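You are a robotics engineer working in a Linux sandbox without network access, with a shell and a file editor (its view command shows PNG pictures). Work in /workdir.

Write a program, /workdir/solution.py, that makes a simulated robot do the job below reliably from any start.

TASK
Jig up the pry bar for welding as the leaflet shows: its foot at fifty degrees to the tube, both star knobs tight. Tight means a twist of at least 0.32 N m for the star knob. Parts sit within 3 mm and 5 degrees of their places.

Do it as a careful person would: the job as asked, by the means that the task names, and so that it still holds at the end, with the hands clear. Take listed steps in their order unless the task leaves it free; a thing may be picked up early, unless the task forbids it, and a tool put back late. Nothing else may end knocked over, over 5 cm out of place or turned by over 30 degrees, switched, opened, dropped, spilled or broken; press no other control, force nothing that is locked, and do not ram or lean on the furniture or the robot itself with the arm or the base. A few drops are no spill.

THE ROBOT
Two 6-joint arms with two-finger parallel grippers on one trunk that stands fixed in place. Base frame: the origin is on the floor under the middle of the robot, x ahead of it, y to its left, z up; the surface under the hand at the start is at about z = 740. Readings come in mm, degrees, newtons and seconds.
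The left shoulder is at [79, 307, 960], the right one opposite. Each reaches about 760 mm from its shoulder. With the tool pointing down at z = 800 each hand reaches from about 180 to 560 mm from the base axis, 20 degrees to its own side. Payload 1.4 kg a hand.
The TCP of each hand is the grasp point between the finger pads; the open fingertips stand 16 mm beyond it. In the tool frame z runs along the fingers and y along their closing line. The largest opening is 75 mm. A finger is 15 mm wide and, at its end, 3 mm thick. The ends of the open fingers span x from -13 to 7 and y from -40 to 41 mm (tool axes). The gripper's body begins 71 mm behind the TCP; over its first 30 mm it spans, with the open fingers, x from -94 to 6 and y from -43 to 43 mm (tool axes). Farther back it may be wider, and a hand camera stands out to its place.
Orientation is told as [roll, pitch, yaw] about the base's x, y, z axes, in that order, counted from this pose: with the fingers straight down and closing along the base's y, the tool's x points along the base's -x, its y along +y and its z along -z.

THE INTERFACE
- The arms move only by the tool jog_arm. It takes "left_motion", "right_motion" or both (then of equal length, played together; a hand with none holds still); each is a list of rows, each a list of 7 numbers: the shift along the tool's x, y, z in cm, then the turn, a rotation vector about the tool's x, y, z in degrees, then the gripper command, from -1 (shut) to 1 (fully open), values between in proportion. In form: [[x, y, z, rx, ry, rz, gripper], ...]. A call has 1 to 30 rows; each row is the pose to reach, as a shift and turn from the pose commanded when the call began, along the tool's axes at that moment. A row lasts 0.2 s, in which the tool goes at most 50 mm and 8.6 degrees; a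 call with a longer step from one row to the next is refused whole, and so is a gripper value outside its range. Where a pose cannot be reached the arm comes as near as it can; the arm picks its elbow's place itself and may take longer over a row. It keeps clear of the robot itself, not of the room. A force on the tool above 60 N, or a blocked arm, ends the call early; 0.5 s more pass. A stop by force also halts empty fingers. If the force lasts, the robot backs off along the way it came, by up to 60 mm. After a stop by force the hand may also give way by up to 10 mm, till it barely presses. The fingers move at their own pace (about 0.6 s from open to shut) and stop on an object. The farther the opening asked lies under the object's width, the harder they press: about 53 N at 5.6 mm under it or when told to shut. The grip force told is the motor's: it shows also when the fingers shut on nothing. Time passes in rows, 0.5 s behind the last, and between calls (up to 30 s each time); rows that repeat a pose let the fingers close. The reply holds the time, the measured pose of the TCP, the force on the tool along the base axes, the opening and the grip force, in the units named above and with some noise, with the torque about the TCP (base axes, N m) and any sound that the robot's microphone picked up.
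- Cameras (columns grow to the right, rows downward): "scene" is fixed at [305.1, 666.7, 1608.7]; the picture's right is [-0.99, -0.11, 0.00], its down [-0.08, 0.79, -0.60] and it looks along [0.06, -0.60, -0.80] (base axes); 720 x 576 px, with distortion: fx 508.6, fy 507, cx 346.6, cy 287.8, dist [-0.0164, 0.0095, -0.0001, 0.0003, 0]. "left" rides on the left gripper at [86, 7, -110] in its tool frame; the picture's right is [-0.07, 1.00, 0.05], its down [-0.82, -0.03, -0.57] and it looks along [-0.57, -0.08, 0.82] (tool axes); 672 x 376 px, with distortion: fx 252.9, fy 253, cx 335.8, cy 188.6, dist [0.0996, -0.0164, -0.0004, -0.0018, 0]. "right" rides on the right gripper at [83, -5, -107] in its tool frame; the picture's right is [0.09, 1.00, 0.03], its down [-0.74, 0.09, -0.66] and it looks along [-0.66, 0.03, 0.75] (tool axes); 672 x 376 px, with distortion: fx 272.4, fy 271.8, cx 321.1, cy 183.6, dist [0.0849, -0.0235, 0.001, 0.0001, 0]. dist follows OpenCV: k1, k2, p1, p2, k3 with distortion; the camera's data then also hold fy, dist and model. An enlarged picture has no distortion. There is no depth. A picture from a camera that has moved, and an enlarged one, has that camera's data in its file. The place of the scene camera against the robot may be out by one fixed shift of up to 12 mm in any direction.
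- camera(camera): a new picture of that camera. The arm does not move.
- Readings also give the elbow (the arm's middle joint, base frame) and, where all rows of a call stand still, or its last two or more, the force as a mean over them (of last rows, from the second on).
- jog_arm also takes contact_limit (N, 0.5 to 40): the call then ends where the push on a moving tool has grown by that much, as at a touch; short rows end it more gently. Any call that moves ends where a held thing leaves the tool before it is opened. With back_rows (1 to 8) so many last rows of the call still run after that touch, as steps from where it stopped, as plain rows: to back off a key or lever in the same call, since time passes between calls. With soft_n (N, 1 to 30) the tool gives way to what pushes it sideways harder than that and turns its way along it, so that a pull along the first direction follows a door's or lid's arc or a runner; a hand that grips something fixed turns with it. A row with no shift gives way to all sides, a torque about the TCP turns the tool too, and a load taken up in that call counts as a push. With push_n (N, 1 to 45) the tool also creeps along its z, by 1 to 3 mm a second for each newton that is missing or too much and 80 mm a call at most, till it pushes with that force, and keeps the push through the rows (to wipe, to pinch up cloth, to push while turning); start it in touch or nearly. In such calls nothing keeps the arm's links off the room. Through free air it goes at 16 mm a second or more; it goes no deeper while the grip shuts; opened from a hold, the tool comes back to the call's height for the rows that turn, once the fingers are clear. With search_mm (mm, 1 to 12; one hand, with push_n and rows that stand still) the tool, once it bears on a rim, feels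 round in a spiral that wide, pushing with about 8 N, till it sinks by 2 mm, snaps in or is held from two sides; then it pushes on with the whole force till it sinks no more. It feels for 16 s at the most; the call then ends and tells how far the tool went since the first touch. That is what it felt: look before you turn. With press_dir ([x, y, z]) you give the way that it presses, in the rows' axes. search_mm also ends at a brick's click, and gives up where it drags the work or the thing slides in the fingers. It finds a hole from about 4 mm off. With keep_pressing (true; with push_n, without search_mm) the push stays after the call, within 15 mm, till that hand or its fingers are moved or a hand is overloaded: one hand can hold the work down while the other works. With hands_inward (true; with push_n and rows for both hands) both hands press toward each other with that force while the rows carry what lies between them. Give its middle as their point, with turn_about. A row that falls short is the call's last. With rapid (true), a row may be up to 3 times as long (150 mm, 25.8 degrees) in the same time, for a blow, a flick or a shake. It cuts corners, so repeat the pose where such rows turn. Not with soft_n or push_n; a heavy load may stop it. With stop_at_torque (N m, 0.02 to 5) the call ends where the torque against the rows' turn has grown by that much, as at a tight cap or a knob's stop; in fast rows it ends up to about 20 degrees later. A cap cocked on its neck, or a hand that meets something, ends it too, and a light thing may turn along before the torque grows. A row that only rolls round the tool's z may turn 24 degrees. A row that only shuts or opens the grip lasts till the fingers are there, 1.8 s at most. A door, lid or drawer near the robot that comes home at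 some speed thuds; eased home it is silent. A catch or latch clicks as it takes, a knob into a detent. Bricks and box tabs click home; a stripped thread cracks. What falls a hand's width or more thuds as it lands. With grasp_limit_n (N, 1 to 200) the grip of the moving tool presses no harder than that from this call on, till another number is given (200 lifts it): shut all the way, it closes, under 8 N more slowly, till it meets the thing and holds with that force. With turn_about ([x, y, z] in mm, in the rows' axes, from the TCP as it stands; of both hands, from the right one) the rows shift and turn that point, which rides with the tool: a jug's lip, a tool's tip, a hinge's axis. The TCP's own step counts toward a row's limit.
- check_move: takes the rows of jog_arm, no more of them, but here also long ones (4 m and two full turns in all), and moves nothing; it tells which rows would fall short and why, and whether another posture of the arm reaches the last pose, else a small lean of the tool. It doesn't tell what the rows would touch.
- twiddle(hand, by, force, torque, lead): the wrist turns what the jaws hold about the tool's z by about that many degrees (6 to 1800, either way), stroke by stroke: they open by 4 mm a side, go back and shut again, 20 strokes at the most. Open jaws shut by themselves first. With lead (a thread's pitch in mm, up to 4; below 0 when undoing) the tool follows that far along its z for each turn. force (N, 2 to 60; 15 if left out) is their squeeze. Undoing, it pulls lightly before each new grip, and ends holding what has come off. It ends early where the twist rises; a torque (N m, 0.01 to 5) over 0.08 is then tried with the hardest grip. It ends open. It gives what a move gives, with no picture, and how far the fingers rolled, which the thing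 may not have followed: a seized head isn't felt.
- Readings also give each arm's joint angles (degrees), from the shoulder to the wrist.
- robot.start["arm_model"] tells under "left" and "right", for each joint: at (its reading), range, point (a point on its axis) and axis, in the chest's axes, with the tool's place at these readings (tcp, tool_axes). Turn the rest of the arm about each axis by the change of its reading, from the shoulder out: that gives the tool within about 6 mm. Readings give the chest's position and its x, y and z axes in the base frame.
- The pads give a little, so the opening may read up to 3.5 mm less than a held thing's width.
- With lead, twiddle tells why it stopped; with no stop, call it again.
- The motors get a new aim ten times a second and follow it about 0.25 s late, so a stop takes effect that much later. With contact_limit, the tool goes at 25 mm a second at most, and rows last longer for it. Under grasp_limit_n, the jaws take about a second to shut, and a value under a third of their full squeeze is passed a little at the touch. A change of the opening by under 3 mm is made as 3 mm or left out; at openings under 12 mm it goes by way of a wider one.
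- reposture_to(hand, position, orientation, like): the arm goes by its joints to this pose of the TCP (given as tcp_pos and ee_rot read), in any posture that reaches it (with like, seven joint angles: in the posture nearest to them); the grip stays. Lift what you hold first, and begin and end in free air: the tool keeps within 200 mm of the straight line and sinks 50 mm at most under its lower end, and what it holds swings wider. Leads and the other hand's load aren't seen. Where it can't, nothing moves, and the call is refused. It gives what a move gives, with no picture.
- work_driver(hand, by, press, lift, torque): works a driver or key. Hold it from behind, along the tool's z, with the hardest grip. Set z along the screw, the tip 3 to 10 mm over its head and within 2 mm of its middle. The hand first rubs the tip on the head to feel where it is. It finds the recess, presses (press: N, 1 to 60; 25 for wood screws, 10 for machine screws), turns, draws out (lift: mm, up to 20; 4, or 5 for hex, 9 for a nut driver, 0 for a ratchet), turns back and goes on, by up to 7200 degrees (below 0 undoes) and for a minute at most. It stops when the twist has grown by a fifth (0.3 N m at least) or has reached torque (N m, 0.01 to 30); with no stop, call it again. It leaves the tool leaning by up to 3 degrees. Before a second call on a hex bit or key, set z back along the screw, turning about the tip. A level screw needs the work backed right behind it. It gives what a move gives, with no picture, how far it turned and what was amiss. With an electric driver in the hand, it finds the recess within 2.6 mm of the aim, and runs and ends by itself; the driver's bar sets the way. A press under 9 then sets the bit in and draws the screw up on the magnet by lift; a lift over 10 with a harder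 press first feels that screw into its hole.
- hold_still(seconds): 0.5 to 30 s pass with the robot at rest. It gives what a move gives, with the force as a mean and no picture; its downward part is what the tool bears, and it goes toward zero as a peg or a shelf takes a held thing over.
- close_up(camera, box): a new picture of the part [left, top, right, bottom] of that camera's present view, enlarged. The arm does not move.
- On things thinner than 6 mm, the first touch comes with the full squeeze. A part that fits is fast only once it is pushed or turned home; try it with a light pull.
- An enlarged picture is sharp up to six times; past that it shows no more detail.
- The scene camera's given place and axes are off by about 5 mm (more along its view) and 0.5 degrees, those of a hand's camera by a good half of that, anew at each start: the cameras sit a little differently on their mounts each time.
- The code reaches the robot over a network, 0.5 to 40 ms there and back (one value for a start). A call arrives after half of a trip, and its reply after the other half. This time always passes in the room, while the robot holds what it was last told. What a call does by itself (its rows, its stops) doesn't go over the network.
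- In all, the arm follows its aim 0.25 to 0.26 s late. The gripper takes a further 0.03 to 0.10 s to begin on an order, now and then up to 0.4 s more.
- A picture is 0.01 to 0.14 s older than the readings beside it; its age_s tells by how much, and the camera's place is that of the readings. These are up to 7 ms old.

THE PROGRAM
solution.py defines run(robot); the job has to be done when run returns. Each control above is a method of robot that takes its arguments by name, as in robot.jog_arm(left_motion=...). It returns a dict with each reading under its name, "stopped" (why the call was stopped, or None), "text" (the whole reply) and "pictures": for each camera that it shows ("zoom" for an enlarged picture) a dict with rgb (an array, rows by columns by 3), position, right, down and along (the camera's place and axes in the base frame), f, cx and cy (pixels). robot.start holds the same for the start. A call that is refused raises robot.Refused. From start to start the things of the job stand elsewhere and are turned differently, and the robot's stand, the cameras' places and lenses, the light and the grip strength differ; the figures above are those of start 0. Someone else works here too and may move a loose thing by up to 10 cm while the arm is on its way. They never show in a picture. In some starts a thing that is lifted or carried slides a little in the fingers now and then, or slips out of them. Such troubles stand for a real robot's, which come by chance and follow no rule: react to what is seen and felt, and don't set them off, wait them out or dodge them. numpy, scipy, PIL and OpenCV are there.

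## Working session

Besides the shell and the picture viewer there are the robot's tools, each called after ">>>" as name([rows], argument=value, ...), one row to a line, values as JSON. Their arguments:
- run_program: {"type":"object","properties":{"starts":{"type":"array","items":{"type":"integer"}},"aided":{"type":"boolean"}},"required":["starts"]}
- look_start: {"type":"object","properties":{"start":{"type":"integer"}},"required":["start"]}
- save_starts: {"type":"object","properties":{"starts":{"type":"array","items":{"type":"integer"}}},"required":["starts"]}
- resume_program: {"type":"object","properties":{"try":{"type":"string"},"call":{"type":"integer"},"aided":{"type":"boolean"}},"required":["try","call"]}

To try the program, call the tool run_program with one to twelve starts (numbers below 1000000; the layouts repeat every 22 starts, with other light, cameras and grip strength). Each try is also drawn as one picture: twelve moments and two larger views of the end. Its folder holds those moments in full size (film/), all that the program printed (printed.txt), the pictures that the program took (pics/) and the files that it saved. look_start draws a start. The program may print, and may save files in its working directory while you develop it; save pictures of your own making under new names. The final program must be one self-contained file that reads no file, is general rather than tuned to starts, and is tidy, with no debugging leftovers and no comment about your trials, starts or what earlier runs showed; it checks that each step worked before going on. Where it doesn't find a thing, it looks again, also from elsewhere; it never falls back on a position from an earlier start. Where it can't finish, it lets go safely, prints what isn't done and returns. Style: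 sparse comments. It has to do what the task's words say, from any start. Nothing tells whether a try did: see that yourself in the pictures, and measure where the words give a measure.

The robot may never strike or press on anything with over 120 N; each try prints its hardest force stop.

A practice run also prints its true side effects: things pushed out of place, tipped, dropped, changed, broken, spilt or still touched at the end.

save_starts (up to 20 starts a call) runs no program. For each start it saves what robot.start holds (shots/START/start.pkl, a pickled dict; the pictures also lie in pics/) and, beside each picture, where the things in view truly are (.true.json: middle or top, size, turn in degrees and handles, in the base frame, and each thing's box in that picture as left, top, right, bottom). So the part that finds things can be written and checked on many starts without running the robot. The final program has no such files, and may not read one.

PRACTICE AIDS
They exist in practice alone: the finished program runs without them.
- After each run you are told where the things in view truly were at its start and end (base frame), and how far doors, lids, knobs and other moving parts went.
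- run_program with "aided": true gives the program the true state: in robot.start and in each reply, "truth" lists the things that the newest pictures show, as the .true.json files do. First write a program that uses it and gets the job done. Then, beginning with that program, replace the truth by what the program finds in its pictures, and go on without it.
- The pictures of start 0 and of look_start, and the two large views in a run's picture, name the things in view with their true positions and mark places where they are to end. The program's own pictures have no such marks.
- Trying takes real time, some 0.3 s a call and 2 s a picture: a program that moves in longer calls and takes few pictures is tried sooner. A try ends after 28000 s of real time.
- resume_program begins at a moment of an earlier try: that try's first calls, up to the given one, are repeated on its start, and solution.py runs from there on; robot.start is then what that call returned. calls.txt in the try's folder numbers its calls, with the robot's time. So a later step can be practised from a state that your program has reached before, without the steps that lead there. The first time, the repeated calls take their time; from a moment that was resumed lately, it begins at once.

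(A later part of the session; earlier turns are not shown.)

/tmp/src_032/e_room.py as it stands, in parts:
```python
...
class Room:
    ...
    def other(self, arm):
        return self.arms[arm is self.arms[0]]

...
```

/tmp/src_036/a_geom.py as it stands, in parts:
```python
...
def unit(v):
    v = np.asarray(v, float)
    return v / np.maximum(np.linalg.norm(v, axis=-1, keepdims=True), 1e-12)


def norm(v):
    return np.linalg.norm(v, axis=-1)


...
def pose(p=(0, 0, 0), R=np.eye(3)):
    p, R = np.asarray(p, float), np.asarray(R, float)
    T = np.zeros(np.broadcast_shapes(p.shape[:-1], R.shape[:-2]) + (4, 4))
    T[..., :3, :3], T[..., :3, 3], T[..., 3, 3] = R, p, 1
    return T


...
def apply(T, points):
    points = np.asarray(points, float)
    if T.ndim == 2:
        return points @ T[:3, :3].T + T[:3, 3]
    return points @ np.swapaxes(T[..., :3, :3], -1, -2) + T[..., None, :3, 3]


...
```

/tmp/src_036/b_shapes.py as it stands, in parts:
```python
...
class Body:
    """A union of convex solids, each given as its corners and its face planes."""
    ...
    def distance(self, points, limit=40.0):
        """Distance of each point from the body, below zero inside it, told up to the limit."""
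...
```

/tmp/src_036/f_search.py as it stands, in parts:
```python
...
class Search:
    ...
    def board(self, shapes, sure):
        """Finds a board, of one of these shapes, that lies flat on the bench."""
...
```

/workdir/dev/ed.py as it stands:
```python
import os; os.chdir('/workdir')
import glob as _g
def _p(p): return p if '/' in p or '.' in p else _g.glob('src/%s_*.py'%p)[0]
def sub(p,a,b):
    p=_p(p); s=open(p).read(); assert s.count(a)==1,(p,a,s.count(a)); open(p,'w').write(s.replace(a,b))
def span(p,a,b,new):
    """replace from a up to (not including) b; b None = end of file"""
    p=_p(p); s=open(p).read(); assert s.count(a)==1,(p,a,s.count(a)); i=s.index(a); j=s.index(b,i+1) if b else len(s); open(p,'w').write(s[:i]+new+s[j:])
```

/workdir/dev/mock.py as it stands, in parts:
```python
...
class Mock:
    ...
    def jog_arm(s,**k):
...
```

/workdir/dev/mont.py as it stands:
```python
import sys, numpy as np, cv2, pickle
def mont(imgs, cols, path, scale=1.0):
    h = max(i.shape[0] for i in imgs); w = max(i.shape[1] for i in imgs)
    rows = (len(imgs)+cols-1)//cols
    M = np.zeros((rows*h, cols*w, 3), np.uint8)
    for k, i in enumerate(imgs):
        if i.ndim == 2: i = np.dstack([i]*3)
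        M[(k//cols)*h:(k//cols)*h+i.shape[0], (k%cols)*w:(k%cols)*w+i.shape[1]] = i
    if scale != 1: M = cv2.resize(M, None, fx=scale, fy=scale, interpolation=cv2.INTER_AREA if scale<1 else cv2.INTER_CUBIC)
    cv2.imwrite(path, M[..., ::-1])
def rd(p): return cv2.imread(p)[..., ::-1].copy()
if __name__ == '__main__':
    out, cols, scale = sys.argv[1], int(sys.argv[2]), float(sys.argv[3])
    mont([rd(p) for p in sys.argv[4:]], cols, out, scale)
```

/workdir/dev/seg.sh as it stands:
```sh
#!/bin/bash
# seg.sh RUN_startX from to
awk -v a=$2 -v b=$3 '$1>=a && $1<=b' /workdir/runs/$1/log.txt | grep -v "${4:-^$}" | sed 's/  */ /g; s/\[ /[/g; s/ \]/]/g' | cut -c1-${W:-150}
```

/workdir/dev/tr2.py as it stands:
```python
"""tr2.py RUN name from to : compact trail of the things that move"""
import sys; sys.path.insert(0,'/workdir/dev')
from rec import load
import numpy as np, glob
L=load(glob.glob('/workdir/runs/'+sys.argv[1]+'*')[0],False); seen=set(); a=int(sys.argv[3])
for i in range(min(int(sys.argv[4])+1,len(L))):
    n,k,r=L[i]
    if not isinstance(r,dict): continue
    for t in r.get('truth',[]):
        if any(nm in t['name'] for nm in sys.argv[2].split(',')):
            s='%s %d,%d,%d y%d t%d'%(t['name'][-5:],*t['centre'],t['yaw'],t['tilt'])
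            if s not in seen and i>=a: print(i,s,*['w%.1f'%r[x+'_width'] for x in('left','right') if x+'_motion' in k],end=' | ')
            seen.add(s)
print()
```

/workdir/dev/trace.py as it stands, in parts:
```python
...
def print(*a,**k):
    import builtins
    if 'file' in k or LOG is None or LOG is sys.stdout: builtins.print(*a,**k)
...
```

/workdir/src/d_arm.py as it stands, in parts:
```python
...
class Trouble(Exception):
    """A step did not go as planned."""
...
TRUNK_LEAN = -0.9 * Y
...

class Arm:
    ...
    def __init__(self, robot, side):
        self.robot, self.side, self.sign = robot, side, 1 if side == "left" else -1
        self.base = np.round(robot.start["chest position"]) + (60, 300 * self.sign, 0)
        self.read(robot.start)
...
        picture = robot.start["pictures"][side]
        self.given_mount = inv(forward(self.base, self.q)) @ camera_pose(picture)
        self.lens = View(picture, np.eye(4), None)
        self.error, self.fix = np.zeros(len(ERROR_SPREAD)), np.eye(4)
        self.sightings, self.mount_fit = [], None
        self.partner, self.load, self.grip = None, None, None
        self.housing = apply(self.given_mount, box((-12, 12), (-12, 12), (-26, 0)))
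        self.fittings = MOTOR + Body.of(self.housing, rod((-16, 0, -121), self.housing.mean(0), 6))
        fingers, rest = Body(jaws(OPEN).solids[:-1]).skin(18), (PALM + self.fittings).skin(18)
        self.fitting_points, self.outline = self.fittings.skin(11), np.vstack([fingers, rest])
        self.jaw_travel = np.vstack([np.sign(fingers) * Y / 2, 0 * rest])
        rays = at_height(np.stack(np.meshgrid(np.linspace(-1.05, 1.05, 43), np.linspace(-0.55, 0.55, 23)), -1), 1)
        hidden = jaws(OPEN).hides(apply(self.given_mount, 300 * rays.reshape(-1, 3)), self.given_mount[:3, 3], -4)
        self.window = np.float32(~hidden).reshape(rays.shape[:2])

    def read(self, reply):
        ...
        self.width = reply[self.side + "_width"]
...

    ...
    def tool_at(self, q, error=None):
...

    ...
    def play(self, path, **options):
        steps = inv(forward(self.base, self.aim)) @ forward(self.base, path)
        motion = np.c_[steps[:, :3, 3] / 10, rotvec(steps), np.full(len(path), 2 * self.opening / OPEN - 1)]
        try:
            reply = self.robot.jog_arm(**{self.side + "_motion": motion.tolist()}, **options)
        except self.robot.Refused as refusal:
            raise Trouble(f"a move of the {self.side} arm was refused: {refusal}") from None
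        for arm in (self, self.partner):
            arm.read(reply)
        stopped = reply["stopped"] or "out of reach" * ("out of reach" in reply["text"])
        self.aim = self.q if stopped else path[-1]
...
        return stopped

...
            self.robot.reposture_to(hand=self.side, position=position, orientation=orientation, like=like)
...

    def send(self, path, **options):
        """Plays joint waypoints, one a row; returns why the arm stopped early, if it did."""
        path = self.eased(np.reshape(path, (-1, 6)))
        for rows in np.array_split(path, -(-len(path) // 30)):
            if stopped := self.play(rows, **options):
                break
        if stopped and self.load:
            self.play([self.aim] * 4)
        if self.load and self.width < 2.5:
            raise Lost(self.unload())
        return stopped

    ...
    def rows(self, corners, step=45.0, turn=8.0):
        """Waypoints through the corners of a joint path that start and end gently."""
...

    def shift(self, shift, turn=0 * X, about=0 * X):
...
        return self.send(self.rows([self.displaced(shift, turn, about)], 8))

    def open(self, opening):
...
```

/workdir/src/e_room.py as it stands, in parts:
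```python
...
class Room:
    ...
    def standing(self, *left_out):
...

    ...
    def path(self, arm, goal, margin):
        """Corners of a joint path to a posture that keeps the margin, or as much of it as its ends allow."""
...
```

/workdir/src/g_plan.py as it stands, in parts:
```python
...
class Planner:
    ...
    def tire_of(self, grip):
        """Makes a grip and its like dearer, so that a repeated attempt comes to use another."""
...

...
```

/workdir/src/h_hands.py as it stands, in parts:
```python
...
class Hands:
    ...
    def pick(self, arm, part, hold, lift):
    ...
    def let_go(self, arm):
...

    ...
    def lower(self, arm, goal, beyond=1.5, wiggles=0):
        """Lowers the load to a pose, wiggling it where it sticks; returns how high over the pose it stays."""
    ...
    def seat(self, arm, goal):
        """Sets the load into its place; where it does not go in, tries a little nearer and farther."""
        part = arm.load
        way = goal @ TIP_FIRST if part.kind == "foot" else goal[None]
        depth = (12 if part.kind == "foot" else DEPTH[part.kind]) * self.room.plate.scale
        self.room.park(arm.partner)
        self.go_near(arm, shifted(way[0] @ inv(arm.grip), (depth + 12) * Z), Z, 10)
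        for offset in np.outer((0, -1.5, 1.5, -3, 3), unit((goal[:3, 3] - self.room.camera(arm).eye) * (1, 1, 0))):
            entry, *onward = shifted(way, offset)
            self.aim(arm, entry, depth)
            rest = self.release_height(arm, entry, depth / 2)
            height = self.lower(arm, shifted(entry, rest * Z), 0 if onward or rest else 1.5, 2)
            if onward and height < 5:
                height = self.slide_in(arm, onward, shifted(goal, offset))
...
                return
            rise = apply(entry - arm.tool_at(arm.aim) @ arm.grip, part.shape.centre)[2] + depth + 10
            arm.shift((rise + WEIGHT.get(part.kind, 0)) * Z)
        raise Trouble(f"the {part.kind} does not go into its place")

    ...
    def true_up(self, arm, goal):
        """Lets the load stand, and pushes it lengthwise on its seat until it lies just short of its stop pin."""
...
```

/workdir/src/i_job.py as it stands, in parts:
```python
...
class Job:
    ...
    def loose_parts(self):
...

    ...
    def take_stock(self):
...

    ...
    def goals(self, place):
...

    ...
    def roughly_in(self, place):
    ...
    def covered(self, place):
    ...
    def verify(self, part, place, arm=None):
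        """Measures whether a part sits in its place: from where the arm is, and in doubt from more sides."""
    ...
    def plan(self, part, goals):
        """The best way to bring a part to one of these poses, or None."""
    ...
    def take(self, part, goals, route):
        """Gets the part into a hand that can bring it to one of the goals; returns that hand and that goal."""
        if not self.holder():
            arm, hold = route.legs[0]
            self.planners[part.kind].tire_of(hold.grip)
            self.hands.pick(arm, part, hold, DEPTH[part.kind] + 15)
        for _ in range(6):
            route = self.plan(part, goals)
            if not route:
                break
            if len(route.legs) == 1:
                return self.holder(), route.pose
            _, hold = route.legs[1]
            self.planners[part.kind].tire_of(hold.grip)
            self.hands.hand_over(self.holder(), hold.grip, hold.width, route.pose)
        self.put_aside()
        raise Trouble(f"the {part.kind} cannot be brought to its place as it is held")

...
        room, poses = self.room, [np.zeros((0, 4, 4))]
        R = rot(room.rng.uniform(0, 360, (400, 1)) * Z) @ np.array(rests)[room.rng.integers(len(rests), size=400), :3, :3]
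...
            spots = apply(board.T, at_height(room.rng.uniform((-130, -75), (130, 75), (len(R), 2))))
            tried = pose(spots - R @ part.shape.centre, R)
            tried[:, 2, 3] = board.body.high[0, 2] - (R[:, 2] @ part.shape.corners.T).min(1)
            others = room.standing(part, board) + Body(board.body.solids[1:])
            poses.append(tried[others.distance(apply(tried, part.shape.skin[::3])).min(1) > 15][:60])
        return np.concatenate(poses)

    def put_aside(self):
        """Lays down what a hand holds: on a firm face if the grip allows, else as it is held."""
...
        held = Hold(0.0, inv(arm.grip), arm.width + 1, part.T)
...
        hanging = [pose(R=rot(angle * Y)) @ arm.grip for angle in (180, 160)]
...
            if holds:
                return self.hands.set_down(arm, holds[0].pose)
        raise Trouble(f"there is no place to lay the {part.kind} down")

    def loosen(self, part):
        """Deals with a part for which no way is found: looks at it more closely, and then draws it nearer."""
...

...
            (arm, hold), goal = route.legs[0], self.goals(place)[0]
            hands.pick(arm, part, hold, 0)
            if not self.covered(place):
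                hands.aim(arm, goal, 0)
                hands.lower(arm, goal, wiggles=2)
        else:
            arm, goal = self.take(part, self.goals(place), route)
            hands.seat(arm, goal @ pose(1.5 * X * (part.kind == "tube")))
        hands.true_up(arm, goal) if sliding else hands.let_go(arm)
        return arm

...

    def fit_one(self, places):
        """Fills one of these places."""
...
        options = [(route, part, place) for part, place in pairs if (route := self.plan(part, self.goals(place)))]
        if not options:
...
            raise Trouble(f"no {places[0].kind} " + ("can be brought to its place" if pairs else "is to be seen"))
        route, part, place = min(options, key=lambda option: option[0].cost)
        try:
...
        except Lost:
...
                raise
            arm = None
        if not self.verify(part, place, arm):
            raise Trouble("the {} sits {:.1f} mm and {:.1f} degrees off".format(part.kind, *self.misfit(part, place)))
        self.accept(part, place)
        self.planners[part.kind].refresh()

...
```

```bash
cd /workdir && python3 - <<'E'
exec(open('/workdir/dev/ed.py').read())
span('d','''        try:
            reply = self.robot.jog_arm(''','''    def send(self''','''        try:
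            reply = self.robot.jog_arm(**{self.side + "_motion": motion.tolist()}, **options)
        except self.robot.Refused as refusal:
            raise Trouble(f"a move of the {self.side} arm was refused: {refusal}") from None
        for arm in (self, self.partner):
            arm.read(reply)
        stopped = reply["stopped"] or "out of reach" * ("out of reach" in reply["text"])
        self.aim = self.q if stopped else path[-1]
        self.adrift |= any(reason in stopped for reason in ("out of reach", "force on the tool", "blocked"))
        if self.adrift:
            self.settle()
        return stopped

    def settle(self):
        """Commands the measured pose, since a hard stop leaves the commanded one unknown."""
        position, orientation, like = (self.reply[self.side + key] for key in ("_tcp_pos", "_ee_rot", "_joint angles"))
        with contextlib.suppress(self.robot.Refused):
            self.robot.reposture_to(hand=self.side, position=position, orientation=orientation, like=like)
            self.aim, self.adrift = self.q, False

''')
sub('d','self.aim, self.opening = self.q, OPEN','self.aim, self.opening, self.adrift = self.q, OPEN, False')
sub('d','''    def shift(self, shift, turn=0 * X, about=0 * X):
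''','''    def shift(self, shift, turn=0 * X, about=0 * X):
        lag = (self.tool_at(self.aim) - self.tool)[:3, 3]
        if norm(lag) > LAG_LIMIT and lag @ shift > 0:
            self.send(self.rows([self.q], 8))
            raise Trouble(f"something holds the {self.side} hand up")
''')
sub('d','JOINT_PLAY = 0.09','JOINT_PLAY, LAG_LIMIT = 0.09, 20.0')
sub('h','''            if height < min(3.5, depth / 2):
                return
''','''            astray = norm(apply(arm.tool @ arm.grip - goal, part.shape.centre)[:2] - offset[:2] / 2)
            if height < min(3.5, depth / 2) and (astray < 4.5 or part.kind in SLIDING):
                return
''')
sub('h','np.outer((0, 1.5, -1.5, 3, -3), unit(','np.outer((0, -1.5, 1.5, -3, 3), unit(')
sub('i','''            _, hold = route.legs[1]
''','''            _, hold = route.legs[1]
            self.planners[part.kind].tire_of(hold.grip)
''')
sub('i','''    def resting_places(self, part, rests):
        """Poses in which the part lies by itself on a board."""''','''    def resting_places(self, part, rests, boards):
        """Poses in which the part lies by itself on one of the boards."""''')
sub('i','for board in room.fixtures[2:]:\n            spots','for board in boards:\n            spots')
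span('i','''        arm = self.holder()
        part, obstacles = arm.load''','''            if holds:''','''        room, arm = self.room, self.holder()
        part, obstacles = arm.load, room.standing() + room.trunk
        held = Hold(0.0, inv(arm.grip), arm.width + 1, part.T)
        firm, shaky = ([T for T, tilt in part.shape.rests if tilt > least] for least in (12, 0))
        hanging = [pose(R=rot(angle * Y)) @ arm.grip for angle in (180, 160)]
        for rests, boards in itertools.product((firm, shaky, hanging), (room.fixtures[2:], [room.plate])):
            holds = self.planners[part.kind].holds(arm, self.resting_places(part, rests, boards), obstacles, True, held)
''')
span('i','''    def fit_one(self, places):''','''        if not self.verify(part, place, arm):
            raise Trouble("the {} sits''','''    def bring(self, part, place, route):
        """Takes a part to its place and lets it go; returns the arm that did so."""
        hands, sliding = self.hands, part.kind in SLIDING
        if sliding and not self.holder() and (part in self.roughly_in(place) or self.covered(place)):
            (arm, hold), goal = route.legs[0], self.goals(place)[0]
            hands.pick(arm, part, hold, 0)
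            if not self.covered(place):
                hands.aim(arm, goal, 0)
                hands.lower(arm, goal, wiggles=2)
        else:
            arm, goal = self.take(part, self.goals(place), route)
            hands.seat(arm, goal @ pose(1.5 * X * (part.kind == "tube")))
        hands.true_up(arm, goal) if sliding else hands.let_go(arm)
        return arm

    def candidates(self, places):
        """Pairs of a part and one of these places that is meant for it, and in which none of the other parts lies."""
        holder, kinds = self.holder(), {place.kind for place in places}
        parts = [part for part in self.loose_parts() if part.kind in kinds]
        for part, place in itertools.product([holder.load] if holder else parts, places):
            others = sum((other.body for other in parts if other is not part), Body())
            if part.kind == place.kind and others.distance(apply(self.goals(place)[0], part.shape.skin)).min() > 1:
                yield part, place

    def fit_one(self, places):
        """Fills one of these places."""
        pairs = list(self.candidates(places))
        options = [(route, part, place) for part, place in pairs if (route := self.plan(part, self.goals(place)))]
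        if not options:
            self.put_aside() if self.holder() else self.loosen(pairs[0][0]) if pairs else self.take_stock()
            raise Trouble(f"no {places[0].kind} " + ("can be brought to its place" if pairs else "is to be seen"))
        route, part, place = min(options, key=lambda option: option[0].cost)
        try:
            arm = self.bring(part, place, route)
        except Lost:
            # A part that slips out at the last moment may have dropped right in.
            if self.holder() or part not in self.roughly_in(place):
                raise
            arm = None
''')
E
cat > solution.py <<'E'
def run(robot):
    def show(tag, r): print(tag, r['right_tcp_pos'], r['right_ee_rot'], r['right_force'], r['right_width'], (r['stopped'] or '')[:70])
    r = robot.jog_arm(right_motion=[[0,0,0,0,0,0,-0.25]]); show('open', r)
    try:
        r = robot.reposture_to(hand='right', position=r['right_tcp_pos'], orientation=r['right_ee_rot'], like=r['right_joint angles']); show('rep', r)
    except robot.Refused as e: print('refused', e)
    r = robot.jog_arm(right_motion=[[0,0,0,0,0,0,-0.25]]); show('still', r)
    r = robot.jog_arm(right_motion=[[0,0,-4,0,0,0,-0.25]]); show('up40', r)
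E
dev/seg.sh 039_start99 545 705 ' jig ' | cut -c1-200 | head -40
```

```text
 547 599 see foot l 0.78 [0.7 0.8] d [-0.8 1.6 0.2] [-0.1 -0.4 -0.1] sc 2.4 L E[-1.5 -2.3 -0.2] t0/0
 550 600 see foot l 0.79 [0.8 0.8] d [0.6 -0.5 0.] [0.1 0.3 0.1] sc 1.7 L E[-1. -1.7 -0.2] t0/0
 553 604 grasped 22.8 of 23.0 [0.9 0.5 -1.7]
 556 605 see foot l 0.81 [0.8 0.8] d [-1.3 0.6 0.1] [0.2 0.1 0.2] sc 1.3 L E[-0.9 -0.4 1.7] t0/1
 556 605 seat foot left lean 0
 560 608 see foot l 0.83 [0.8 0.9] d [0.1 -0. -0.4] [-0.2 -0. -0.1] sc 0.5 S E[-0.2 -0.2 -1.] t8/8
 564 610 see foot l 0.83 [0.8 0.9] d [0. 0.1 0.1] [0. -0.1 0.] sc 0.2 S E[-0.1 0.4 -0.5] t8/8
 566 611 aimed [-3. -0.3 20.] [-0.2 0.1 0.1] E[0.2 0.1 -0.5] t8/8
 573 622 lowered 17.7/-1.5 12.1/-3.6 9.1/-3.1 6.7/-2.0 3.8/-1.5 1.9/-0.1 -1.1/-3.2 [2. -1.3 -1.7] [5.3, -2.2, -2.4]
 584 632 BLOCKED 12.7/-1.3 9.4/-1.1 6.4/-0.6 4.4/0.9 4.1/1.4 [-0.4 -0. 4.3] [6.5, -1.5, 7.0]
 588 634 see foot l 0.82 [0.8 0.9] d [0.2 0. -0.4] [0. 1. 0.] sc 0.4 S E[-0.6 0.2 -0.3] t7/7
 592 636 see foot l 0.83 [0.8 0.9] d [0.1 -0. 0.2] [0.1 -0.2 0.] sc 0.6 S E[-0.4 0.3 -0.6] t8/9
 596 639 aimed [-2.4 0. 18.] [-0.2 -0.1 0.1] E[-0.5 -0.3 -0.4] t8/8
 602 645 lowered 15.5/-2.1 11.4/-2.8 9.9/-0.8 7.4/0.2 4.2/0.5 1.7/-0.6 [2.4 -0.9 1.3] [-5.2, 1.9, -2.3]
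 612 654 BLOCKED 11.6/-2.6 8.0/-2.6 6.8/-0.3 5.0/1.3 [-0.9 -0. 5.6] [7.0, -2.7, 5.2]
 616 655 see foot l 0.82 [0.8 0.8] d [-0.1 0. -0.1] [-0. 0.1 -0.] sc 0.4 S E[-0.5 0. -0.8] t8/9
 620 657 see foot l 0.82 [0.8 0.8] d [-0.1 0. 0.] [-0.1 -0.3 0.] sc 0.5 S E[0.1 -0.2 -0.4] t9/9
 624 660 aimed [-2.7 -0.7 16.8] [0. -0.1 0.1] E[0. -0.2 -0.5] t8/8
 631 675 lowered 15.1/-2.1 10.9/-2.9 9.1/-1.2 5.8/-1.0 3.0/-0.3 2.1/-1.3 2.2/-1.2 [4.1 0.7 1.6] [2.9, -0.1, -2.2]
 641 683 BLOCKED 12.8/-1.6 9.5/-1.3 7.1/-0.2 5.0/0.7 [-0.6 0.4 5.2] [-0.6, -0.2, 0.4]
 645 685 see foot l 0.82 [0.8 0.8] d [-0.1 0.1 -0.5] [-0. 0.7 -0.1] sc 0.3 S E[0. -0.3 -1.6] t8/8
 649 687 see foot l 0.80 [0.8 0.8] d [0.1 -0. -0.] [0.1 0. 0.2] sc 0.4 S E[0. 0. -0.9] t8/8
 657 693 aimed [-2.6 -1.1 15.5] [-0.1 -0.1 0.2] E[-0.8 0. -0.9] t8/8
 662 698 lowered 10.7/-5.0 9.2/-3.0 7.5/-1.2 4.7/-0.5 1.8/-1.0 [3. 0.1 1.2] [0.3, 0.8, -1.1]
 672 706 BLOCKED 10.6/-2.7 8.5/-1.3 6.5/0.2 5.2/2.5 [0. 0.4 5.3] [-0.9, 0.1, 3.8]
 676 708 see foot l 0.82 [0.8 0.8] d [0.4 -0. -0.5] [-0.1 0.9 -0.1] sc 0.3 S E[0. -0.3 -0.5] t7/7
 680 710 see foot l 0.81 [0.8 0.9] d [-0.1 -0. 0.] [0. 0. 0.1] sc 0.4 S E[-1.1 0. -0.6] t8/9
 684 713 aimed [-2.8 0.3 18.5] [0.2 0.2 0.] E[-0.4 0. -1.3] t8/9
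 690 719 lowered 13.9/-3.9 11.2/-3.1 9.3/-1.5 6.1/-1.3 3.2/-0.6 0.7/-1.7 [1.7 0.1 0.6] [-9.1, 3.4, -4.8]
 701 729 BLOCKED 11.1/-3.7 9.8/-1.6 6.1/-1.7 4.5/0.1 4.4/1.0 [0.5 1. 4.3] [-6.6, 1.4, 1.9]
 702 731 TROUBLE the foot does not go into its place
 702 731 seat foot left lean 2
```

>>> resume_program(try="039_start97", call=362, aided=true)

```text
start 97: the program ran to its end; ended at 477 s after 4 calls; force stops 1, the hardest at 76 N; side effects: the hand isn't clear of jig pin0; picture: runs/040_start97/film.png
truly, at the start (base frame, mm): jig plate middle [517.0, 119.0, 771.0], turned -89.0 degrees; stop pin middle [424.0, -126.0, 752.0], turned 26.0 degrees; stop pin middle [483.0, -119.0, 752.0], turned 115.0 degrees; stop pin middle [524.0, -125.0, 752.0], turned -140.0 degrees; tube saddle middle [469.0, -192.0, 755.0], turned 95.0 degrees; clamp strap middle [608.0, -282.0, 752.0], turned -27.0 degrees; tube saddle middle [556.0, -185.0, 755.0], turned -79.0 degrees; clamp strap middle [565.0, -324.0, 767.0], turned -176.0 degrees; copper chill block middle [632.0, -178.0, 749.0], turned -72.0 degrees; angle block middle [345.0, -311.0, 746.0], turned 98.0 degrees; handle tube middle [518.0, 531.0, 765.0], turned 167.0 degrees; steel sleeve middle [582.0, 395.0, 759.0], turned 96.0 degrees; forged bar foot middle [429.0, 397.0, 764.0], turned -3.0 degrees; star knob middle [564.0, 431.0, 753.0], turned 37.0 degrees; star knob middle [648.0, 435.0, 753.0], turned -87.0 degrees; bar parts board middle [522.0, 452.0, 743.0], turned -98.0 degrees
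truly, at the end (base frame, mm): jig plate middle [517.0, 119.0, 771.0], turned -89.0 degrees; stop pin middle [487.0, -30.0, 765.0], turned 58.0 degrees; stop pin middle [465.0, -50.0, 777.0], turned 27.0 degrees; stop pin middle [433.0, 32.0, 765.0], turned -107.0 degrees; tube saddle middle [468.0, 239.0, 763.0], turned 91.0 degrees; clamp strap middle [608.0, -282.0, 752.0], turned -27.0 degrees; tube saddle middle [470.0, 152.0, 763.0], turned -89.0 degrees; clamp strap middle [565.0, -324.0, 767.0], turned -176.0 degrees; copper chill block middle [471.0, 89.0, 757.0], turned -73.0 degrees; angle block middle [345.0, -311.0, 746.0], turned 98.0 degrees; handle tube middle [518.0, 531.0, 765.0], turned 167.0 degrees; steel sleeve middle [582.0, 395.0, 759.0], turned 96.0 degrees; forged bar foot middle [429.0, 397.0, 764.0], turned -3.0 degrees; star knob middle [564.0, 431.0, 753.0], turned 37.0 degrees; star knob middle [648.0, 435.0, 753.0], turned -87.0 degrees; jig parts board middle [518.0, -251.0, 756.0], turned -85.0 degrees
open [456.5, -38.0, 774.6] [-8.0, -16.2, -49.2] [2.1, 1.4, 18.6] 27.7 stopped in row 1 (right hand): the force on the tool passed its limit 
rep [456.4, -38.0, 777.6] [-7.9, -16.2, -49.2] [5.9, 5.1, 5.4] 28.1 
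still [456.5, -38.0, 777.6] [-7.9, -16.2, -49.3] [4.2, 2.6, 4.4] 28.1 
up40 [454.1, -26.3, 813.8] [-7.7, -16.4, -49.1] [-7.8, -7.4, 0.1] 28.1
```

```bash
cd /workdir && rm -rf runs/040_start97/pics; python3 dev/tr2.py 039_start99 'foot,pin,handle,angle' 573 586 | cut -c1-900; dev/seg.sh 039_start99 538 545 ' jig ' | cut -c1-200;  dev/seg.sh 039_start99 995 1330 ' jig | see ' | cut -c1-170 | head -60; python3 dev/mont.py /tmp/m.png 2 0.7 runs/039_start99/o/0564_foot.jpg runs/039_start99/o/0577_jig.jpg && echo ok; ls runs/039_start99/cp | tr '\n' ' '
```

```text
573  tube 515,21,798 y93 t7 w22.8 | 573  foot 502,171,813 y145 t7 w22.8 | 575  tube 515,21,797 y93 t7 w22.8 | 575  foot 495,173,813 y144 t7 w22.8 | 576  foot 494,173,814 y144 t7 w22.8 | 578  tube 515,21,795 y93 t5 w22.8 | 578  foot 485,178,814 y144 t8 w22.8 | 579  foot 485,178,815 y144 t8 w22.8 | 580  tube 515,21,796 y93 t5 w22.8 | 581  tube 515,22,798 y93 t7 w22.8 | 581  foot 485,179,811 y144 t8 w22.8 | 582  tube 515,23,800 y93 t9 w22.8 | 582  foot 485,179,808 y144 t7 w22.8 | 583 p pin 489,195,774 y88 t1 w22.8 | 583  tube 515,23,802 y93 t11 w22.8 | 583  foot 486,179,806 y144 t7 w22.8 | 584  foot 485,179,806 y144 t8 w22.8 | 585 p pin 489,195,774 y88 t0 w22.8 | 585  tube 516,21,790 y94 t0 w22.8 | 585  foot 486,179,833 y144 t7 w22.8 | 
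 542 593 see sleeve l 0.89 [1. 0.] d [-0.4 -0.8 -0.4] [-0.1 0.1 -0.6] sc 0.0 S E[-0.3 -0. -0.9] t0/0
 542 593 misfit sleeve 0.3 mm 0.4 deg [-0.5 -0. -0.3] E[-0.3 -0. -0.9] t0/0
 543 593 pick foot left cost 4.4 lean 0 [373. 317. 775.] [52. -10. 52.] [0. 0. -1.]
 996 971 BLOCKED 13.7/-2.2 9.6/-2.8 6.2/-2.7 5.0/-0.4 [-0.3 0.2 5.2] [-0.3, -0.6, 3.3]
 997 973 TROUBLE the foot does not go into its place
 997 973 PUT ASIDE
1005 983 lowered 21.0/-2.4 17.7/-2.2 14.2/-2.2 10.6/-2.3 6.8/-2.5 3.0/-2.9 2.5/0.1 [-0.4 0.7 2.8] [-2.6, 0.2, 0.3]
1008 986 MISFIT tube 11.8 mm 0.1 deg [11.8 -0.1 0.] E[-1.4 -0.7 -0.6] t0/0
1013 997 jig l 0.68 940 [0.1 1. -0.1] [-0.1 -0.4 0.1]
1016 1001 jig l 0.69 999 [1.4 0.5 0.8] [-0.1 0. 0.3]
1017 1001 see tube l 0.58 [0.5 0.6 0.6] d [2.2 -4.2 -1.3] [0.6 -0.5 -1.1] sc 0.2 S E[-6.9 0.2 -0.8] t1/0
1017 1001 MISFIT tube 6.3 mm 1.1 deg [6.3 0.7 -0.2] E[-6.9 0.2 -0.8] t1/0
1023 1014 jig l 0.77 663 [0. -0.1 -0.1] [0. -0.2 0.1]
1026 1020 jig l 0.74 640 [-0.1 -1.4 -0.3] [-0.1 0.1 0.]
1029 1022 jig l 0.71 1088 [1.6 -0.2 0.6] [0.1 0.2 0.]
1030 1022 see sleeve l 0.88 [0.9 0.9 0.9 0.9] d [5.9 -10.7 -3.4] [-4. -1.3 -3.1] sc 0.0 S E[-0.2 -0.3 -1.3] t3/3
1030 1022 MISFIT sleeve 5.5 mm 3.4 deg [13.5 1.2 -0.7] E[-0.2 -0.3 -1.3] t3/3
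1030 1022 pick tube left cost 2.2 lean 15 [513. 26. 791.] [-33. -0. 19.] [-0.3 0. -1.]
1034 1025 see tube l 0.76 [0.8 0.8] d [4.3 -2.3 -6.] [2.4 1.7 -0.3] sc 21.9 L E[-1.2 2.4 3.9] t4/0
1037 1027 see tube l 0.79 [0.8 0.8] d [2.4 -0.7 2.7] [-3. -1.3 0.4] sc 3.6 L E[0.5 3.3 0.7] t1/0
1040 1031 grasped 39.5 of 39.5 [1.6 -2.2 2.2]
1043 1032 see tube l 0.76 [0.8 0.8] d [-1.1 0.6 0.3] [-1.5 -0.6 -0.1] sc 2.2 L E[-0.4 0.1 0.7] t1/1
1044 1032 jig l 0.77 420 [0.4 -0.9 0.8] [0. 0.1 -0.1]
1046 1032 see tube l 0.78 [0.8 0.8] d [0.2 0.1 -0.2] [-0.7 -0.1 0.2] sc 0.4 S E[0.7 0.2 0.] t2/1
1048 1034 jig l 0.72 326 [-2.8 0.4 0.8] [-0.1 -0.1 0.]
1050 1034 see tube l 0.71 [0.8 0.7] d [0.3 0.4 -0.9] [-2.8 0.1 0.7] sc 1.6 S E[1.1 -1. -0.] t3/2
1052 1036 jig l 0.79 323 [-0.3 1.6 0.6] [-0.1 0. 0.1]
1054 1037 jig l 0.82 339 [0.6 1.3 -0.2] [-0. 0. 0.1]
1056 1039 jig l 0.83 360 [-0.6 -1.1 0.4] [-0. 0.1 -0.]
1056 1039 aimed [0.2 -0.9 2.8] [-1.1 0.1 0.1] E[1.1 -1.3 1.2] t1/3
1059 1045 lowered 2.1/-0.4 2.0/0.8 1.6/0.3 [1.1 -0.6 1.2] [-8.7, 5.3, -1.8]
1059 1045 true up
1061 1047 jig l 0.78 458 [0.1 0.4 -1.] [0.1 -0. -0.]
1063 1047 see tube l 0.75 [0.9 0.7] d [-0.5 0.2 0.1] [-0. 0. 0.] sc 0.6 S E[-0.4 -0.1 -0.6] t0/0
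1069 1053 jig l 0.77 402 [-0.8 -1.1 0.] [-0.1 -0. -0.1]
1071 1053 see tube l 0.76 [0.9 0.7] d [1.3 -0.9 -0.3] [-0.7 0. 0.2] sc 0.4 S E[0.4 -0.4 -0.6] t1/0
1078 1061 jig l 0.78 474 [0.4 0.4 -0.4] [0. 0. 0.1]
1080 1061 see tube l 0.75 [0.8 0.7] d [-1.3 0.1 0.4] [-0.4 0. -0.4] sc 1.0 S E[-0.7 -0.5 -0.6] t0/0
1088 1069 jig l 0.78 469 [0.6 -0. -0.3] [0. -0. 0.]
1090 1069 see tube l 0.78 [0.9 0.7] d [-0.1 -0. -0.] [0.1 0. 0.] sc 0.6 S E[0.3 -0.4 -0.6] t0/0
1093 1072 jig l 0.78 643 [0.3 2.3 1.1] [-0. -0.1 0.2]
1095 1072 see tube l 0.77 [0.8 0.8] d [1.1 0.3 -2.] [-0. 0.4 0.1] sc 0.7 S E[2. -0.8 1.] t0/0
1095 1072 MISFIT tube 2.7 mm 0.5 deg [2.1 -0.3 1.6] E[2. -0.8 1.] t0/0
1100 1083 jig l 0.77 1013 [-0.4 1.3 -0.2] [0. -0.3 0.1]
1103 1088 jig l 0.77 948 [-1. -1.2 0.2] [-0.2 -0.1 -0.1]
1106 1090 jig l 0.77 1453 [0.4 -0.9 0.4] [0. 0. -0.]
1107 1090 see tube l 0.81 [0.9 0.7 0.8 0.9] d [-1.3 0.8 2.5] [-0.9 0.7 0.1] sc 0.2 S E[0.1 -0.1 -1.2] t1/0
1107 1090 misfit tube 0.8 mm 1.2 deg [0.3 0.4 -0.6] E[0.1 -0.1 -1.2] t1/0
1108 1090 pick sleeve left cost 2.7 lean 3 [508. 87. 798.] [-0. -0. 37.] [0. 0. -1.]
1112 1095 see sleeve l 0.89 [0.9 0.9] d [-11.5 0.4 -2.1] [1.4 4.1 0.7] sc 4.0 L E[2.6 1.6 1.5] t1/0
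1112 1095 TROUBLE the sleeve lies otherwise than it seemed
1113 1095 pick sleeve left cost 2.8 lean 0 [507. 75. 801.] [-0. -0. 37.] [0. 0. -1.]
1117 1102 see sleeve l 0.89 [1. 0.9] d [0.6 -0.5 1.1] [0.3 1.1 0.1] sc 2.9 L E[1.8 1.4 0.4] t0/0
1120 1104 see sleeve l 0.90 [1. 0.] d [0.5 -3. -0.4] [0. 0.1 -0.] sc 0.0 L E[0.1 -1.1 0.7] t0/0
1123 1107 grasped 18.9 of 19.8 [-0.4 -0.4 -0.3]
1126 1108 see sleeve l 0.82 [0.9 0.] d [-0.9 0. 0.6] [1. -1.2 -0.5] sc 0.0 L E[0.1 0.3 -0.7] t1/1
1126 1108 seat sleeve left lean 1
1128 1109 jig l 0.72 939 [-0. 0.4 0.8] [-0.1 -0.3 0.2]
1130 1109 see sleeve l 0.79 [0.8 0.] d [-0.6 0.2 0.2] [-0.1 -0. -0.5] sc 0.0 S E[-0.4 -1.4 -1.1] t1/1
1132 1111 jig l 0.71 938 [0.2 0.5 -0.7] [0. 0. 0.]
1134 1111 see sleeve l 0.82 [0.9 0.] d [0. 0.1 -0.1] [-0.2 -0. -0.5] sc 0.0 S E[-0.8 -0.9 -0.7] t0/1
1136 1112 jig l 0.71 912 [0.5 -0.2 0.8] [-0.1 -0.1 -0.1]
1136 1112 aimed [0.2 0.3 23.5] [0. -0.1 0.4] E[-0.5 -0.2 -1.1] t0/1
ok
0093.pkl 0107.pkl 0134.pkl 0148.pkl 0169.pkl 0183.pkl 0204.pkl 0217.pkl 0240.pkl 0256.pkl 0286.pkl 0304.pkl 0322.pkl 0345.pkl 0360.pkl 0380.pkl 0401.pkl 0417.pkl 0437.pkl 0457.pkl 0496.pkl 0510.pkl 0542.pkl 0556.pkl 0702.pkl 0844.pkl 1007.pkl 1107.pkl 1112.pkl 1126.pkl 1149.pkl 1164.pkl 1219.pkl 1234.pkl 1254.pkl 1274.pkl 1301.pkl 1315.pkl 1335.pkl 1354.pkl 1387.pkl 1402.pkl 1422.pkl 1437.pkl 1459.pkl 1528.pkl 1613.pkl 
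```

View /tmp/m.png

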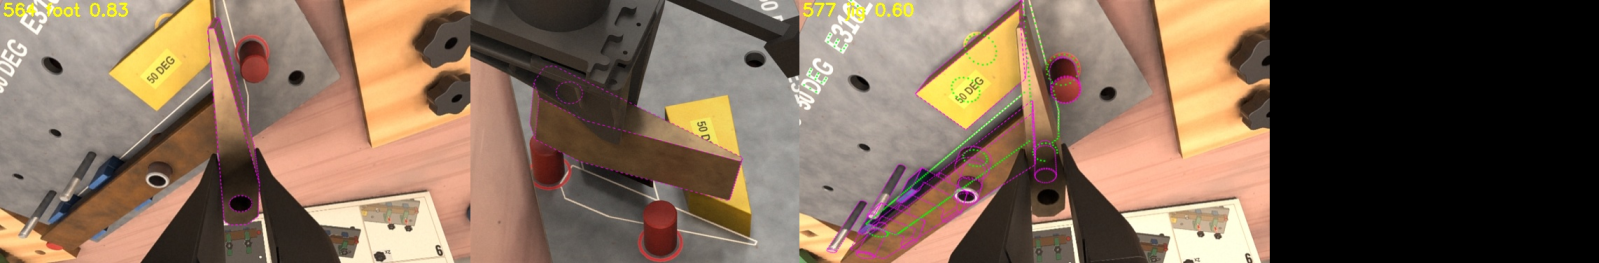

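```bash
cd /workdir && dev/seg.sh 039_start99 470 497 ' jig ' | cut -c1-170; python3 dev/tr2.py 039_start99 'handle,foot' 470 573 | tr '|' '\n' | awk '$2=="tube"||$1>563' | tr '\n' '|' | cut -c1-1300; echo; dev/seg.sh 039_start99 1149 1620 ' jig | see |torque|grasped|aimed' | cut -c1-150 | head -60; python3 dev/tr2.py 039_start99 'handle,pin' 1149 1620 | cut -c1-1500
```

```text
 472 541 aimed [0.2 0.7 20.4] [0.2 0.1 0.2] E[-0.4 0.1 -0.2] t0/1
 479 548 lowered 18.1/-4.4 16.5/-2.6 13.0/-2.6 9.5/-2.5 7.0/-1.6 3.6/-1.5 0.4/-3.2 [0.2 0.4 0.4] [2.2, -0.8, 0.1]
 479 548 true up
 483 549 see tube l 0.75 [0.8 0.7] d [-0.1 0.5 -0.] [-0. -0.1 0.] sc 0.5 S E[-0.5 -0.5 -0.6] t0/0
 491 554 see tube l 0.78 [0.8 0.7] d [1.1 1. -0.4] [0.3 -0.2 0.8] sc 0.3 S E[-0.4 -0.5 -0.6] t0/0
 496 557 see tube l 0.79 [0.9 0.7] d [0.7 -0.3 -0.8] [-0. 0.2 0.] sc 0.4 S E[0.5 -0.3 -0.2] t0/0
 496 557 misfit tube 1.9 mm 0.8 deg [1.6 -0.8 0.4] E[0.5 -0.3 -0.2] t0/0
 497 557 pick sleeve left cost 1.8 lean 0 [535. 354. 768.] [-0. -0. 37.] [0. 0. -1.]
471  tube 515,20,811 y94 t1 w39.9 | 472  tube 515,20,810 y94 t1 | 473  tube 515,20,808 y94 t1 w39.9 | 474  tube 516,20,808 y94 t1 w39.9 | 475  tube 516,20,804 y94 t1 w39.9 | 476  tube 516,20,800 y94 t1 w39.9 | 477  tube 516,20,798 y94 t1 w39.9 | 478  tube 516,20,795 y94 t1 w39.9 | 479  tube 515,20,791 y94 t1 w39.9 | 480  tube 515,20,790 y94 t0 w49.7 | 484  tube 516,20,790 y93 t0 w39.9 | 485  tube 516,19,790 y93 t0 w39.9 | 486  tube 517,19,790 y93 t1 w39.9 | 565  foot 504,169,834 y145 t8 w22.8 | 567  foot 504,169,832 y145 t8 w22.8 | 568  foot 504,169,826 y145 t8 w22.8 | 569  tube 516,19,791 y93 t1 w22.8 | 569  foot 503,169,823 y145 t8 w22.8 | 570  tube 516,20,792 y93 t2 w22.8 | 570  foot 501,169,821 y145 t8 w22.8 | 571  tube 516,20,794 y93 t3 w22.8 | 571  foot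 501,170,819 y145 t7 w22.8 | 572  tube 516,20,795 y93 t5 w22.8 | 572  foot 501,170,817 y145 t7 w22.8 | 573  tube 515,21,798 y93 t7 w22.8 | 573  foot 502,171,813 y145 t7 w22.8 |

1149 1123 see sleeve l 0.90 [1. 0.] d [1.7 0.2 0.2] [-0.7 0.8 0.2] sc 0.0 S E[-1.8 0.1 0.9] t1/0
1149 1123 misfit sleeve 1.6 mm 1.2 deg [-1.4 0.7 1.5] E[-1.8 0.1 0.9] t1/0
1150 1123 PLATE MOVED 0.3 mm 0.21 deg
1150 1123 pick foot left cost 4.4 lean 15 [474. 432. 776.] [34. -12. 51.] [-0.3 0. -1.]
1154 1130 see foot l 0.76 [0.8 0.7] d [0.5 -1.4 -0.8] [-0.8 0.2 -0.2] sc 0.6 L E[0.5 -0.7 1.4] t1/0
1158 1132 see foot l 0.69 [0.8 0.5] d [-1. 1.1 0.6] [0.5 0.2 0.1] sc 4.5 L E[-0.6 -1.8 1.1] t0/0
1161 1136 grasped 23.8 of 23.9 [0.6 -0.3 -0.5]
1164 1137 see foot l 0.77 [0.8 0.7] d [-0.3 0.2 0.5] [0.2 0. -0.1] sc 2.3 L E[-1.2 -1.2 3.2] t1/1
1164 1137 seat foot left lean 15
1166 1140 jig l 0.72 1284 [1.9 0.6 1.3] [-0.1 0.1 -0.]
1168 1140 see foot l 0.82 [0.8 0.8] d [-0.3 -0.1 0.4] [0.3 -0.1 0.1] sc 1.1 S E[-0.2 -0.1 0.5] t6/6
1170 1142 jig l 0.73 1216 [-0.5 -0.1 -0.8] [-0.2 0.1 -0.1]
1172 1142 see foot l 0.82 [0.8 0.8] d [0.6 0.3 0.3] [0.1 0.1 0.1] sc 1.7 S E[-0.6 -0.6 1.2] t8/8
1174 1144 jig l 0.71 1190 [0.1 -1.6 -0.2] [-0. 0.1 -0.1]
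1176 1145 jig l 0.71 1213 [-0.1 0.7 -0.1] [-0. -0.1 0.1]
1178 1146 jig l 0.72 1221 [0.1 0.1 0.] [-0. 0. -0.]
1178 1146 aimed [-2.9 -0.5 17.6] [-0. 0.1 -0.1] E[0.1 -0.5 0.1] t8/8
1184 1152 lowered 14.2/-3.6 10.4/-4.0 6.8/-4.1 5.0/-2.4 0.8/-3.1 -1.0/-4.2 [0.4 0.7 -1.3] [-7.7, 2.5, -6.5]
1185 1152 jig l 0.72 1243 [-0. -0.7 0.3] [0.1 0.1 -0.1]
1188 1155 jig l 0.70 1230 [0. 0.5 1.3] [0.1 -0.1 0.1]
1195 1162 lowered 13.3/-3.6 10.7/-2.8 5.5/-4.5 2.8/-3.7 2.1/-3.0 [0. 0.5 1.9] [-0.1, 0.3, -4.4]
1200 1167 lowered 10.3/-3.8 7.7/-2.4 3.7/-2.6 0.5/-2.2 -0.9/-2.1 [-0.9 0.7 0.4] [4.9, -1.1, -2.4]
1200 1167 true up
1202 1168 jig l 0.72 1236 [-0.2 0.7 -0.3] [0.2 0.1 -0.]
1204 1168 see foot l 0.78 [0.8 0.8] d [-0.1 -0.9 0.] [0.1 -0.2 -0.2] sc 1.5 S E[0.4 0.1 -0.8] t0/0
1212 1175 jig l 0.72 1256 [-0.1 -0.5 -0.1] [0. 0.1 -0.1]
1214 1175 see foot l 0.79 [0.9 0.8] d [0. 0.8 0.] [-0.1 -0. -0.3] sc 1.7 S E[0.4 0.2 -0.8] t0/0
1217 1178 jig l 0.74 1548 [1. 2.2 -1.] [-0.3 0.1 0.2]
1219 1178 see foot l 0.80 [0.8 0.8] d [-0.4 -0.2 0.6] [0.1 -0.2 -0.2] sc 1.7 S E[-0.2 0.4 -1.2] t0/0
1219 1178 misfit foot 1.8 mm 0.4 deg [-1.7 -0.4 -0.5] E[-0.2 0.4 -1.2] t0/0
1220 1178 PLATE MOVED 1.1 mm 0.21 deg
1220 1178 pick strap right cost 0.9 lean 0 [528. -316. 757.] [-0. 11. 44.] [0. -0.3 -1.]
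1225 1188 see strap r 0.74 [0.8 0.7] d [-1. 0.8 -1.1] [0.2 0. 0.] sc 5.3 L E[1.7 -2. -1.2] t15/15
1228 1190 see strap r 0.70 [0.8 0.7] d [-0.1 0.5 0.5] [0. -0.1 -0.] sc 6.8 L E[2.1 -2.3 -1.7] t15/15
1231 1193 grasped 21.7 of 21.9 [1.7 -0.3 -0.6]
1234 1194 see strap r 0.74 [0.8 0.7] d [-0.5 0.3 -1.4] [-0.1 0.2 0.2] sc 5.9 L E[2.4 -0.7 -0.] t15/15
1234 1194 hand over from right
1238 1202 see strap r 0.73 [0.7 0.7] d [-0.5 -0.4 0.5] [-0.2 -0.3 -0.2] sc 3.1 L E[1.9 -0.4 -0.2] t85/85
1242 1208 see strap l 0.73 [0.7 0.8] d [-0.7 -0.6 1.8] [0. 0.2 0.2] sc 1.5 L E[0. -0.1 -0.7] t85/85
1246 1211 see strap l 0.70 [0.7 0.7] d [1.1 0.1 -0.3] [0.2 0. 0.] sc 1.2 L E[0.6 -1.1 -0.8] t85/85
1250 1215 grasped 21.7 of 21.9 [-0.6 0.6 -0.6]
1254 1217 see strap l 0.68 [0.6 0.8] d [-1.2 0.8 -0.] [-0.2 -0.1 -0.2] sc 2.2 L E[0.7 -0.7 -0.5] t85/85
1254 1217 hand over from left
1260 1226 see strap l 0.78 [0.8 0.8] d [-0.5 0.3 1.] [0.4 -0.4 -0.2] sc 3.2 L E[-1.3 -0.3 -0.8] t74/73
1264 1231 see strap r 0.76 [0.8 0.8] d [-0.9 -0.5 1.1] [-0.3 0.4 -0.2] sc 1.9 L E[-0.1 -0.6 -0.2] t73/73
1267 1232 see strap r 0.78 [0.8 0.8] d [0. 0.2 0.3] [0. -0. 0.1] sc 3.4 L E[0.2 -0.5 -0.3] t73/73
1270 1236 grasped 21.7 of 21.9 [-1.3 0.5 -0.3]
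1274 1238 see strap r 0.72 [0.7 0.7] d [-0.3 -0. -0.3] [0.2 -0.6 0.2] sc 6.1 L E[0.4 -0.3 0.9] t73/73
1274 1238 seat strap right lean 0
1277 1249 jig r 0.77 1502 [0.6 0.1 1.9] [-0. 0.1 0.]
1279 1249 see strap r 0.66 [0.7 0.7] d [0.3 0.1 0.2] [-0.1 0. -0.3] sc 0.9 S E[0.6 0.3 -1.1] t0/0
1281 1250 jig r 0.78 1414 [0.3 0. -0.1] [0. 0. -0.1]
1283 1250 see strap r 0.64 [0.7 0.7] d [0. 0. -0.] [-0.1 0. -0.] sc 0.6 S E[0.6 0.4 -1.4] t0/0
1285 1252 jig r 0.77 1344 [-0.5 0.8 -0.] [-0.1 -0. 0.1]
1287 1253 jig r 0.77 1359 [0.3 -0.2 0.2] [0. 0. -0.]
1287 1253 aimed [-0.1 -0.6 28.3] [-0.2 0.1 -0.2] E[0.6 -0.1 -1.3] t0/0
1296 1262 lowered 25.8/0.4 22.5/0.6 18.2/-0.1 14.5/-0.4 10.7/-0.7 8.2/0.2 4.3/-0.2 0.8/-0.2 0.0/1.5 [0. 0.4 0.] [5.9, 2.1, 4.7]
1299 1264 jig r 0.77 1511 [-0.2 -0.4 0.8] [0. 0. 0.]
1301 1264 see strap r 0.75 [0.8 0.7] d [0. 0. -0.1] [0.2 0.3 0.2] sc 0.8 S E[1.7 -0.2 -1.6] t0/0
1301 1264 misfit strap 0.5 mm 0.5 deg [0. 0.5 0.1] E[1.7 -0.2 -1.6] t0/0
1477 p pin 528,-141,775 y60 t0 w35.7 | 1567 p pin 549,132,774 y-21 t1 w35.7 | 1567 p pin 489,195,775 y88 t1 w35.7 | 1567 p pin 528,-141,775 y60 t1 w35.7 | 1567  tube 515,18,790 y95 t1 w35.7 | 1574  tube 515,19,790 y95 t0 w36.0 | 1605 p pin 527,-141,775 y60 t0 w36.8 | 
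```

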